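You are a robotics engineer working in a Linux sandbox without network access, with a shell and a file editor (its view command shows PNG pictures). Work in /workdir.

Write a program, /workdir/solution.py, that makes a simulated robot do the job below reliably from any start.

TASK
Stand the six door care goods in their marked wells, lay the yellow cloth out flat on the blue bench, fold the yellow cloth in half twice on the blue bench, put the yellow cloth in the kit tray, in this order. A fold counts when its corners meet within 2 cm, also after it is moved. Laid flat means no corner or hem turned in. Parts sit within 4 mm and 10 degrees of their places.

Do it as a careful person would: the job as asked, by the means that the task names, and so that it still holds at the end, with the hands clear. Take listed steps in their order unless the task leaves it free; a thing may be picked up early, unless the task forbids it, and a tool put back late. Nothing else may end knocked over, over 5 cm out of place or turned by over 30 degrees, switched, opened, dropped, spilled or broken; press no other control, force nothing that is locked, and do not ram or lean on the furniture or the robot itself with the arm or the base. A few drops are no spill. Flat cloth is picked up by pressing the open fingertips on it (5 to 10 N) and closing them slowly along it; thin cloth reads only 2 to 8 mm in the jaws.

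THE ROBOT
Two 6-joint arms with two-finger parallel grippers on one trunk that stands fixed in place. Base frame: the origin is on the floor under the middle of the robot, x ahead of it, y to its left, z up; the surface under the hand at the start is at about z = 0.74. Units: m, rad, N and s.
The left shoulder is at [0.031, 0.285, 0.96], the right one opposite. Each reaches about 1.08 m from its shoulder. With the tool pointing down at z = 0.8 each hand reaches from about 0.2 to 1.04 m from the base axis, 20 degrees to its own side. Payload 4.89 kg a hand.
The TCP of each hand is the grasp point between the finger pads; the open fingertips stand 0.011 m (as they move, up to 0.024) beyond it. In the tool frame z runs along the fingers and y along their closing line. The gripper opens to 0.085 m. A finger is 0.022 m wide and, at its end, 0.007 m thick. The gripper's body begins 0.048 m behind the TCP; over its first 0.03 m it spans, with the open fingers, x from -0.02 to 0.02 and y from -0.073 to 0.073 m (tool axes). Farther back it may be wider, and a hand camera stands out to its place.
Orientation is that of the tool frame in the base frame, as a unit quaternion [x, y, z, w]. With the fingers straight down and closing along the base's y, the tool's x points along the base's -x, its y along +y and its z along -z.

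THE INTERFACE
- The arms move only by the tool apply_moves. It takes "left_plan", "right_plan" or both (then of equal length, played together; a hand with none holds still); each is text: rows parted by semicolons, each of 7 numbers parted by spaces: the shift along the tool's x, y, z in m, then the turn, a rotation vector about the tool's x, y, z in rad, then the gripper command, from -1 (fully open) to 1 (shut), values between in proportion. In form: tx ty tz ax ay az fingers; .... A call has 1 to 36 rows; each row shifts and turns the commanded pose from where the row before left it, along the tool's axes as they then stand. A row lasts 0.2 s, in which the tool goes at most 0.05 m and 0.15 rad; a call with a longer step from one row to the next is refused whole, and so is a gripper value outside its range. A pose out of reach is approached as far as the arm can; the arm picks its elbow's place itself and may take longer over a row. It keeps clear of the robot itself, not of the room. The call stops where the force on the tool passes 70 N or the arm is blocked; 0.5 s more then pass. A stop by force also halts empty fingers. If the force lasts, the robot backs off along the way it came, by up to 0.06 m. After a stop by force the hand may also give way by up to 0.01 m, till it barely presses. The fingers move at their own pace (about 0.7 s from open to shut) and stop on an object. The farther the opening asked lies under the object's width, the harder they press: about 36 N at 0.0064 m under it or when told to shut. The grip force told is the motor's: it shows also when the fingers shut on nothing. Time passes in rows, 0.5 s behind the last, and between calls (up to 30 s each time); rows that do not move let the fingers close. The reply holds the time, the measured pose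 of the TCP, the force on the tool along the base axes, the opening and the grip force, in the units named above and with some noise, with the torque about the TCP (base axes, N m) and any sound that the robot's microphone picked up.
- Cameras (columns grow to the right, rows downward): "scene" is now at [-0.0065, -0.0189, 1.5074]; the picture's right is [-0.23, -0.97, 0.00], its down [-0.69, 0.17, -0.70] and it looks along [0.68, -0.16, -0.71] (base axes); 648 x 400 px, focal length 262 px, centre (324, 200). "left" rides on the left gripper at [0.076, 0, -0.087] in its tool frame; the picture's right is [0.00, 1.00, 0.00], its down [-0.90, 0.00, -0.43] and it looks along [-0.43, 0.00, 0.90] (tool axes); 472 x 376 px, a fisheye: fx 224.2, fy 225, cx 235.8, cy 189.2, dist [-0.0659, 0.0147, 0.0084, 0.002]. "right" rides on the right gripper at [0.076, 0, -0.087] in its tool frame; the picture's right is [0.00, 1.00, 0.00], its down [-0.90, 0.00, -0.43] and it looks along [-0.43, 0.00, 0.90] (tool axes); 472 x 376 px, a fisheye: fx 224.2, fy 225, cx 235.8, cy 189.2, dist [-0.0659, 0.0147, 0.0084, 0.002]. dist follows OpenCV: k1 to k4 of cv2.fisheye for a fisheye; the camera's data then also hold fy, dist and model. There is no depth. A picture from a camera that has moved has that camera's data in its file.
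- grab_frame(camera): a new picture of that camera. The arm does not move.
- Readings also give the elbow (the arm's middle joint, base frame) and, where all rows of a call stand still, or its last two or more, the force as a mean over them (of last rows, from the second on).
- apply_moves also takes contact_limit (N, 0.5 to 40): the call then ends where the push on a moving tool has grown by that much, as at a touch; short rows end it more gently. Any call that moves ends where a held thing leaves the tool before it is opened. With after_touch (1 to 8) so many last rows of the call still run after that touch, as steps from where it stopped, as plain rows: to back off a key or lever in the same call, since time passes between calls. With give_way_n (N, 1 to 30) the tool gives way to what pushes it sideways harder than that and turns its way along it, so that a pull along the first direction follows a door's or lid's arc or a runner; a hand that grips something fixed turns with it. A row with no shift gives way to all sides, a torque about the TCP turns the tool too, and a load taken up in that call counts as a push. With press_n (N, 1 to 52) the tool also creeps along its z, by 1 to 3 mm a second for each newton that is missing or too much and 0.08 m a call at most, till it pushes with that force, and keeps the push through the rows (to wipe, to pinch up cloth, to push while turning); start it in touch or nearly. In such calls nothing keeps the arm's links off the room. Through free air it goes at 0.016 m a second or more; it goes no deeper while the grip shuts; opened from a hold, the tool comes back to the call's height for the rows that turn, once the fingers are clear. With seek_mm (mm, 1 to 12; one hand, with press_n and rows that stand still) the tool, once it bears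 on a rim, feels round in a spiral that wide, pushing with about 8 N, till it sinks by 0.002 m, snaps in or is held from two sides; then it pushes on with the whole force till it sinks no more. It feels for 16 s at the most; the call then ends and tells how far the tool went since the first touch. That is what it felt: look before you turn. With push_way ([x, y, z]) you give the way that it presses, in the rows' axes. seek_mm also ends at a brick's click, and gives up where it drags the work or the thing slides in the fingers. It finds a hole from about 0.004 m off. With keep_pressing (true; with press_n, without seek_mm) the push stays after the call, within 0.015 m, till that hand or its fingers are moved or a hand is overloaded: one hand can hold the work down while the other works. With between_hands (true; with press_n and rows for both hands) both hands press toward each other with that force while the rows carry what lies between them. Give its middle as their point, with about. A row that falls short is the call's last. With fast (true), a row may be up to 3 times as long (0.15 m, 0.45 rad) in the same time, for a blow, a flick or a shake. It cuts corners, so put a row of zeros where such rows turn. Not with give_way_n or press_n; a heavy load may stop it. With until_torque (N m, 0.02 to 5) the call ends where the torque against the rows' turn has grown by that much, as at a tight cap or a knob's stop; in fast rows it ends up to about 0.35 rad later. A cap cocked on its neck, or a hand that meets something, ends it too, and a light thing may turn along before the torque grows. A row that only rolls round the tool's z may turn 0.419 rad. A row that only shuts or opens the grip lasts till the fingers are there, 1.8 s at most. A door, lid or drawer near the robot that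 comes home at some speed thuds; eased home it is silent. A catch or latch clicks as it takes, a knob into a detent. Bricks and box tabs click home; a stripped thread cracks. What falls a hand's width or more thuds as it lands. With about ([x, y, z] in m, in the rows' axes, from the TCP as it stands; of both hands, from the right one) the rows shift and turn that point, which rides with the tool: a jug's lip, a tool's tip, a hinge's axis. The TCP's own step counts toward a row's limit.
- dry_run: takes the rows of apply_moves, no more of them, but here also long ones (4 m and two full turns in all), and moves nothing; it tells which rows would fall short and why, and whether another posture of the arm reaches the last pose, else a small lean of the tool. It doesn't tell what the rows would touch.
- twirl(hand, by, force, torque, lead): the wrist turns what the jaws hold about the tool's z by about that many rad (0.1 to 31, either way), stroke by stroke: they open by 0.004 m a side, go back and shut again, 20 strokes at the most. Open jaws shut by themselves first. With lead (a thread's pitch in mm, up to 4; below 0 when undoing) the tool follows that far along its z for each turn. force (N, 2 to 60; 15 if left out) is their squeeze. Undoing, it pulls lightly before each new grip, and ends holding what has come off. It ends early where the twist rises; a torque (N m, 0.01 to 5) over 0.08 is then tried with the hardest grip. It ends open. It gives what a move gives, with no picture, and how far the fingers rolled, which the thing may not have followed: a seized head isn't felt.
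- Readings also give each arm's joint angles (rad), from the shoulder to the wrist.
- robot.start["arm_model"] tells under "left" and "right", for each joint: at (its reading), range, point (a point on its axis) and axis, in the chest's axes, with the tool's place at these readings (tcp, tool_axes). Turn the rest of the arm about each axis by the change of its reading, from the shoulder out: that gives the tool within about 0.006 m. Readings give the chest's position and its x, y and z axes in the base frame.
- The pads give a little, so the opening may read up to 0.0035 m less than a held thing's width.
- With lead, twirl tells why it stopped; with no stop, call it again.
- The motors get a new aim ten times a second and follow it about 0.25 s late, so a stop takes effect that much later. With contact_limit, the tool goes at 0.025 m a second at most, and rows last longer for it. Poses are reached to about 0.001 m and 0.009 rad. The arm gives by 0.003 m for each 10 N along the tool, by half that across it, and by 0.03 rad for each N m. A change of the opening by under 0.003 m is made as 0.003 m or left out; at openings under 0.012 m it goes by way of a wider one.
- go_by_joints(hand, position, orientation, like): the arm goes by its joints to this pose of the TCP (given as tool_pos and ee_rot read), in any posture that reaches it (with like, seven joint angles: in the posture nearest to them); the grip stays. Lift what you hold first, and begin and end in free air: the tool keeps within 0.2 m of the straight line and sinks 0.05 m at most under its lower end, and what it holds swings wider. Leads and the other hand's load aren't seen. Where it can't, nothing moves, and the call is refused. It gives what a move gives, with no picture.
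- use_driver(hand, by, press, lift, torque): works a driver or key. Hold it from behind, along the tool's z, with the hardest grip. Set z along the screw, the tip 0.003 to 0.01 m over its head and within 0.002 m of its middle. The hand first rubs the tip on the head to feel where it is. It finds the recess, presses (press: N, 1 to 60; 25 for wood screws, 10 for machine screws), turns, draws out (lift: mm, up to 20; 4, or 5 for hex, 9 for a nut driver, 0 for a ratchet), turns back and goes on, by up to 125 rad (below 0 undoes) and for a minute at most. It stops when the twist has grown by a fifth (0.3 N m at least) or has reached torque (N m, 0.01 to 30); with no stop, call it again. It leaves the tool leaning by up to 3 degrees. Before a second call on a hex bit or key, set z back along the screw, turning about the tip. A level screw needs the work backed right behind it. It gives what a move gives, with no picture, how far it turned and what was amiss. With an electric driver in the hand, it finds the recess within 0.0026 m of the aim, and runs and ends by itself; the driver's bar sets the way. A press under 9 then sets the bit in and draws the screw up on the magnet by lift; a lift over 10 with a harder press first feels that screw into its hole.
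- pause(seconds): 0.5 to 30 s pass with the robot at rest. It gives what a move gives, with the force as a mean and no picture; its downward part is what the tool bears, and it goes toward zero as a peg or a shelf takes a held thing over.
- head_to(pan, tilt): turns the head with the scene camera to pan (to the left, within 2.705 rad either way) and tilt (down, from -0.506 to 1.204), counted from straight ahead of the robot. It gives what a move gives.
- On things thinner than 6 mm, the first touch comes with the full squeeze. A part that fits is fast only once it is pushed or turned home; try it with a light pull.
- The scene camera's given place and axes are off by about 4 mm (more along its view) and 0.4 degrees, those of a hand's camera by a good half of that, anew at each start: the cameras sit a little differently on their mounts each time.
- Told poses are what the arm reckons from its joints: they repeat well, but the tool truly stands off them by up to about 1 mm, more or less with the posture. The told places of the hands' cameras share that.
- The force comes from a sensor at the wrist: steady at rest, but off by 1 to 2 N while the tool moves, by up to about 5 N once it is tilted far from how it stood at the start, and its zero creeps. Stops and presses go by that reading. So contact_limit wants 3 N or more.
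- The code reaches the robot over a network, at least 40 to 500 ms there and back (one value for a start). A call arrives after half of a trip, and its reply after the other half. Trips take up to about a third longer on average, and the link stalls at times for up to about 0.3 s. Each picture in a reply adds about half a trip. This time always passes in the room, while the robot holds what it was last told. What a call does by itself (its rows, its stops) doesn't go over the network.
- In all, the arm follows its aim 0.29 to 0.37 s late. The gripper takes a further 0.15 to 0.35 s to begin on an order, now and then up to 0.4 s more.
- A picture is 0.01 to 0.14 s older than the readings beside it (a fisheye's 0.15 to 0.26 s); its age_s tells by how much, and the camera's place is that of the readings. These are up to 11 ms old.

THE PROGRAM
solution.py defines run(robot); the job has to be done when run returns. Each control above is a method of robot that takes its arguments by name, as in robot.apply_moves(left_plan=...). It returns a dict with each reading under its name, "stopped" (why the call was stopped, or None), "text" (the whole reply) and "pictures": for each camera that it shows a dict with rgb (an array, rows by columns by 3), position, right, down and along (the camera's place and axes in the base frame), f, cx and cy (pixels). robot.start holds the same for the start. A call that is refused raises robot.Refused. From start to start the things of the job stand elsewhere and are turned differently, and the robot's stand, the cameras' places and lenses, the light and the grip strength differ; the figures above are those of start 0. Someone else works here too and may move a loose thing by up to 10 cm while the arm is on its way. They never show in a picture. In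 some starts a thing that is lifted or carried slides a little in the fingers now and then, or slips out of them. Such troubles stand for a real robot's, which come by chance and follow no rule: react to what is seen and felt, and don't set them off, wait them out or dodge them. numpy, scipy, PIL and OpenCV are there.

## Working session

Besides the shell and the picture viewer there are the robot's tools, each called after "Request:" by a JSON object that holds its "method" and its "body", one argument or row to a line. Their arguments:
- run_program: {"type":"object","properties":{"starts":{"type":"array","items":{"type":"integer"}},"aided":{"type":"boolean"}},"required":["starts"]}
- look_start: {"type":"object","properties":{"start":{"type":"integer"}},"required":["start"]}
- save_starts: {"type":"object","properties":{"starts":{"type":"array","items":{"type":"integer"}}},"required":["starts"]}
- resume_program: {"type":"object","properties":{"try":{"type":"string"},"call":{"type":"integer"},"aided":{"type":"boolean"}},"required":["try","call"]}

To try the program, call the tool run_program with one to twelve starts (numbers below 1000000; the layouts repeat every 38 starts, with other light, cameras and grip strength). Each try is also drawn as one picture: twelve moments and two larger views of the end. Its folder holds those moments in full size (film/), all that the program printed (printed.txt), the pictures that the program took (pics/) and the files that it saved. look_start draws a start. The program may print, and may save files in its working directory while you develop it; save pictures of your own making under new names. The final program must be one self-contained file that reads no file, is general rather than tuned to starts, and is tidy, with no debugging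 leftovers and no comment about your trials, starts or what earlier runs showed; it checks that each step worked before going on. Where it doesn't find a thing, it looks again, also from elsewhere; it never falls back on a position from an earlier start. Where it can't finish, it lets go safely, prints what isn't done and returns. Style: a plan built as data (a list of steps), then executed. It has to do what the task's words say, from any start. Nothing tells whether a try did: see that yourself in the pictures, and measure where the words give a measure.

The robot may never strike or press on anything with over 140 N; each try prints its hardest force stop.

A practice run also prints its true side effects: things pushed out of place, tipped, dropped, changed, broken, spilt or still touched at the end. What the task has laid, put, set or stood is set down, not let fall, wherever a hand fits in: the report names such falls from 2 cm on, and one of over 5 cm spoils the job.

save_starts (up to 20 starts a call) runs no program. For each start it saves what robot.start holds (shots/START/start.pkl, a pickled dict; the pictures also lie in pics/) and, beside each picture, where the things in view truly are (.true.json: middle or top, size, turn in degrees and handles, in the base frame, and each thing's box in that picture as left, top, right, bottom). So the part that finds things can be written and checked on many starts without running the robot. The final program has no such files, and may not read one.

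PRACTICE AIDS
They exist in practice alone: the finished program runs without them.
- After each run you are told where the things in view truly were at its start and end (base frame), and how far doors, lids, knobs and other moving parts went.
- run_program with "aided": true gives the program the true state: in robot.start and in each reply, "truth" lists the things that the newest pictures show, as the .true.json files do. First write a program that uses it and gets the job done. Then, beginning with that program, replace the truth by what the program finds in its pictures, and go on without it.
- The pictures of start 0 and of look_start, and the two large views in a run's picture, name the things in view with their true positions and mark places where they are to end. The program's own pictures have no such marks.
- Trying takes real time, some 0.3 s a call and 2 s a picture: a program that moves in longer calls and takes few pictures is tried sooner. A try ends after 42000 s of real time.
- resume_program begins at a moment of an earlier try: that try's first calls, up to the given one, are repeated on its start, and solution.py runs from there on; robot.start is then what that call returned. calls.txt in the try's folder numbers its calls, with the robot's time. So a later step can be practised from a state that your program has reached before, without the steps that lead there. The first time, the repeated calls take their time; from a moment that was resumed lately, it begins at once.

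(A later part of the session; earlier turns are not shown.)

View /workdir/pics/m.png

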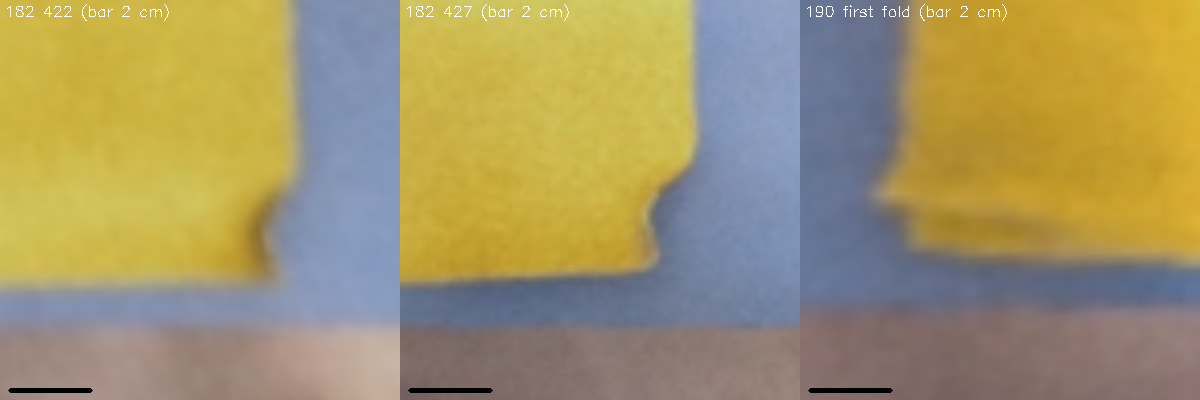

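```bash
cd /workdir; ls; ls dev | head -100; cat final.sh; wc -l solution.py
```

```text
__pycache__
build.sh
dev
final.sh
pics
runs
shots
solution.py
src
start0
summ.py
acts.py
acts.sh
below.py
boxy.py
bright.py
closev.py
core0.py
corners.py
crop.py
d_cloth_014.py
d_cloth_017.py
d_cloth_018.py
d_cloth_019.py
d_cloth_020.py
debug.py
drag.py
e_cloth_heldstroke.py
edges.py
exp1.py
exp10.py
exp11.py
exp12.py
exp13.py
exp14.py
exp15.py
exp16.py
exp17.py
exp18.py
exp19.py
exp2.py
exp21.py
exp22.py
exp23.py
exp24.py
exp25.py
exp26.py
exp27.py
exp28.py
exp29.py
exp3.py
exp30.py
exp31.py
exp32.py
exp33.py
exp34.py
exp35.py
exp4.py
exp5.py
exp6.py
exp7.py
exp8.py
exp9.py
expo.py
f1.py
f2.py
fake.py
fake2.py
first.py
flat.py
heap.py
hem.py
keys.py
kin.py
ld.py
lib1.py
miss.py
mont.py
mounts.py
orth.py
ortho2.py
outl.pkl
over.py
raw.py
rep.py
rep2.py
scoop.py
scoop2.py
seq.py
seq2.py
seq3.py
shift.py
spots.py
src_027
src_032
src_033
src_035
src_044
src_045
src_049
src_053
src_054
src_055
src_056
src_059
stickc.py
strip.py
t_col.py
t_edge.py
t_heap.py
t_out.py
#!/bin/sh
# final build: the sources without their DEV lines
cat src/a_view.py src/b_rig.py src/c_find.py src/d_goods.py src/e_cloth.py src/f_plan.py | grep -v "^ *if DEV:" > "${1:-solution.py}"
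python -m py_compile "${1:-solution.py}"
1480 solution.py
```

```bash
cd /workdir; ./final.sh /tmp/check.py; cmp /tmp/check.py solution.py && echo same; ls runs | grep ^059; for d in runs/059_start*; do echo "== $d"; cat $d/printed.txt | cut -c1-160; done
```

```text
same
059_start181
059_start182
059_start183
059_start184
059_start185
059_start186
059_start187
059_start188
059_start189
059_start190
059_start191
059_start192
== runs/059_start181
stand good 2 of 6 in its well: the brown wax stick has left the jaws
stand good 4 of 6 in its well: stopped in row 7 (right hand): the held thing left the tool; the commanded pose is now the measured one
== runs/059_start182
stand good 5 of 6 in its well: stopped in row 9 (left hand): the held thing left the tool; the commanded pose is now the measured one
stand good 6 of 6 in its well: stopped in row 12 (left hand): the held thing left the tool; the commanded pose is now the measured one
== runs/059_start183
== runs/059_start184
stand good 6 of 6 in its well: stopped in row 11 (left hand): the held thing left the tool; the commanded pose is now the measured one
lay the cloth out flat: the cloth does not lie flat yet
== runs/059_start185
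stand good 1 of 6 in its well: the green wax tin is not in the jaws
stand good 5 of 6 in its well: stopped in row 3 (left hand): the held thing left the tool; the commanded pose is now the measured one
stand good 5 of 6 in its well: stopped in row 17 (left hand): the held thing left the tool; the commanded pose is now the measured one
stand good 6 of 6 in its well: stopped in row 16 (left hand): the held thing left the tool; the commanded pose is now the measured one
== runs/059_start186
== runs/059_start187
== runs/059_start188
== runs/059_start189
== runs/059_start190
stand good 1 of 6 in its well: the green wax tin is no longer where it was
stand good 4 of 6 in its well: stopped in row 26 (right hand): the held thing left the tool; the commanded pose is now the measured one
== runs/059_start191
stand good 2 of 6 in its well: stopped in row 8 (right hand): the held thing left the tool; the commanded pose is now the measured one
== runs/059_start192
stand good 3 of 6 in its well: stopped in row 18 (right hand): the held thing left the tool; the commanded pose is now the measured one
```

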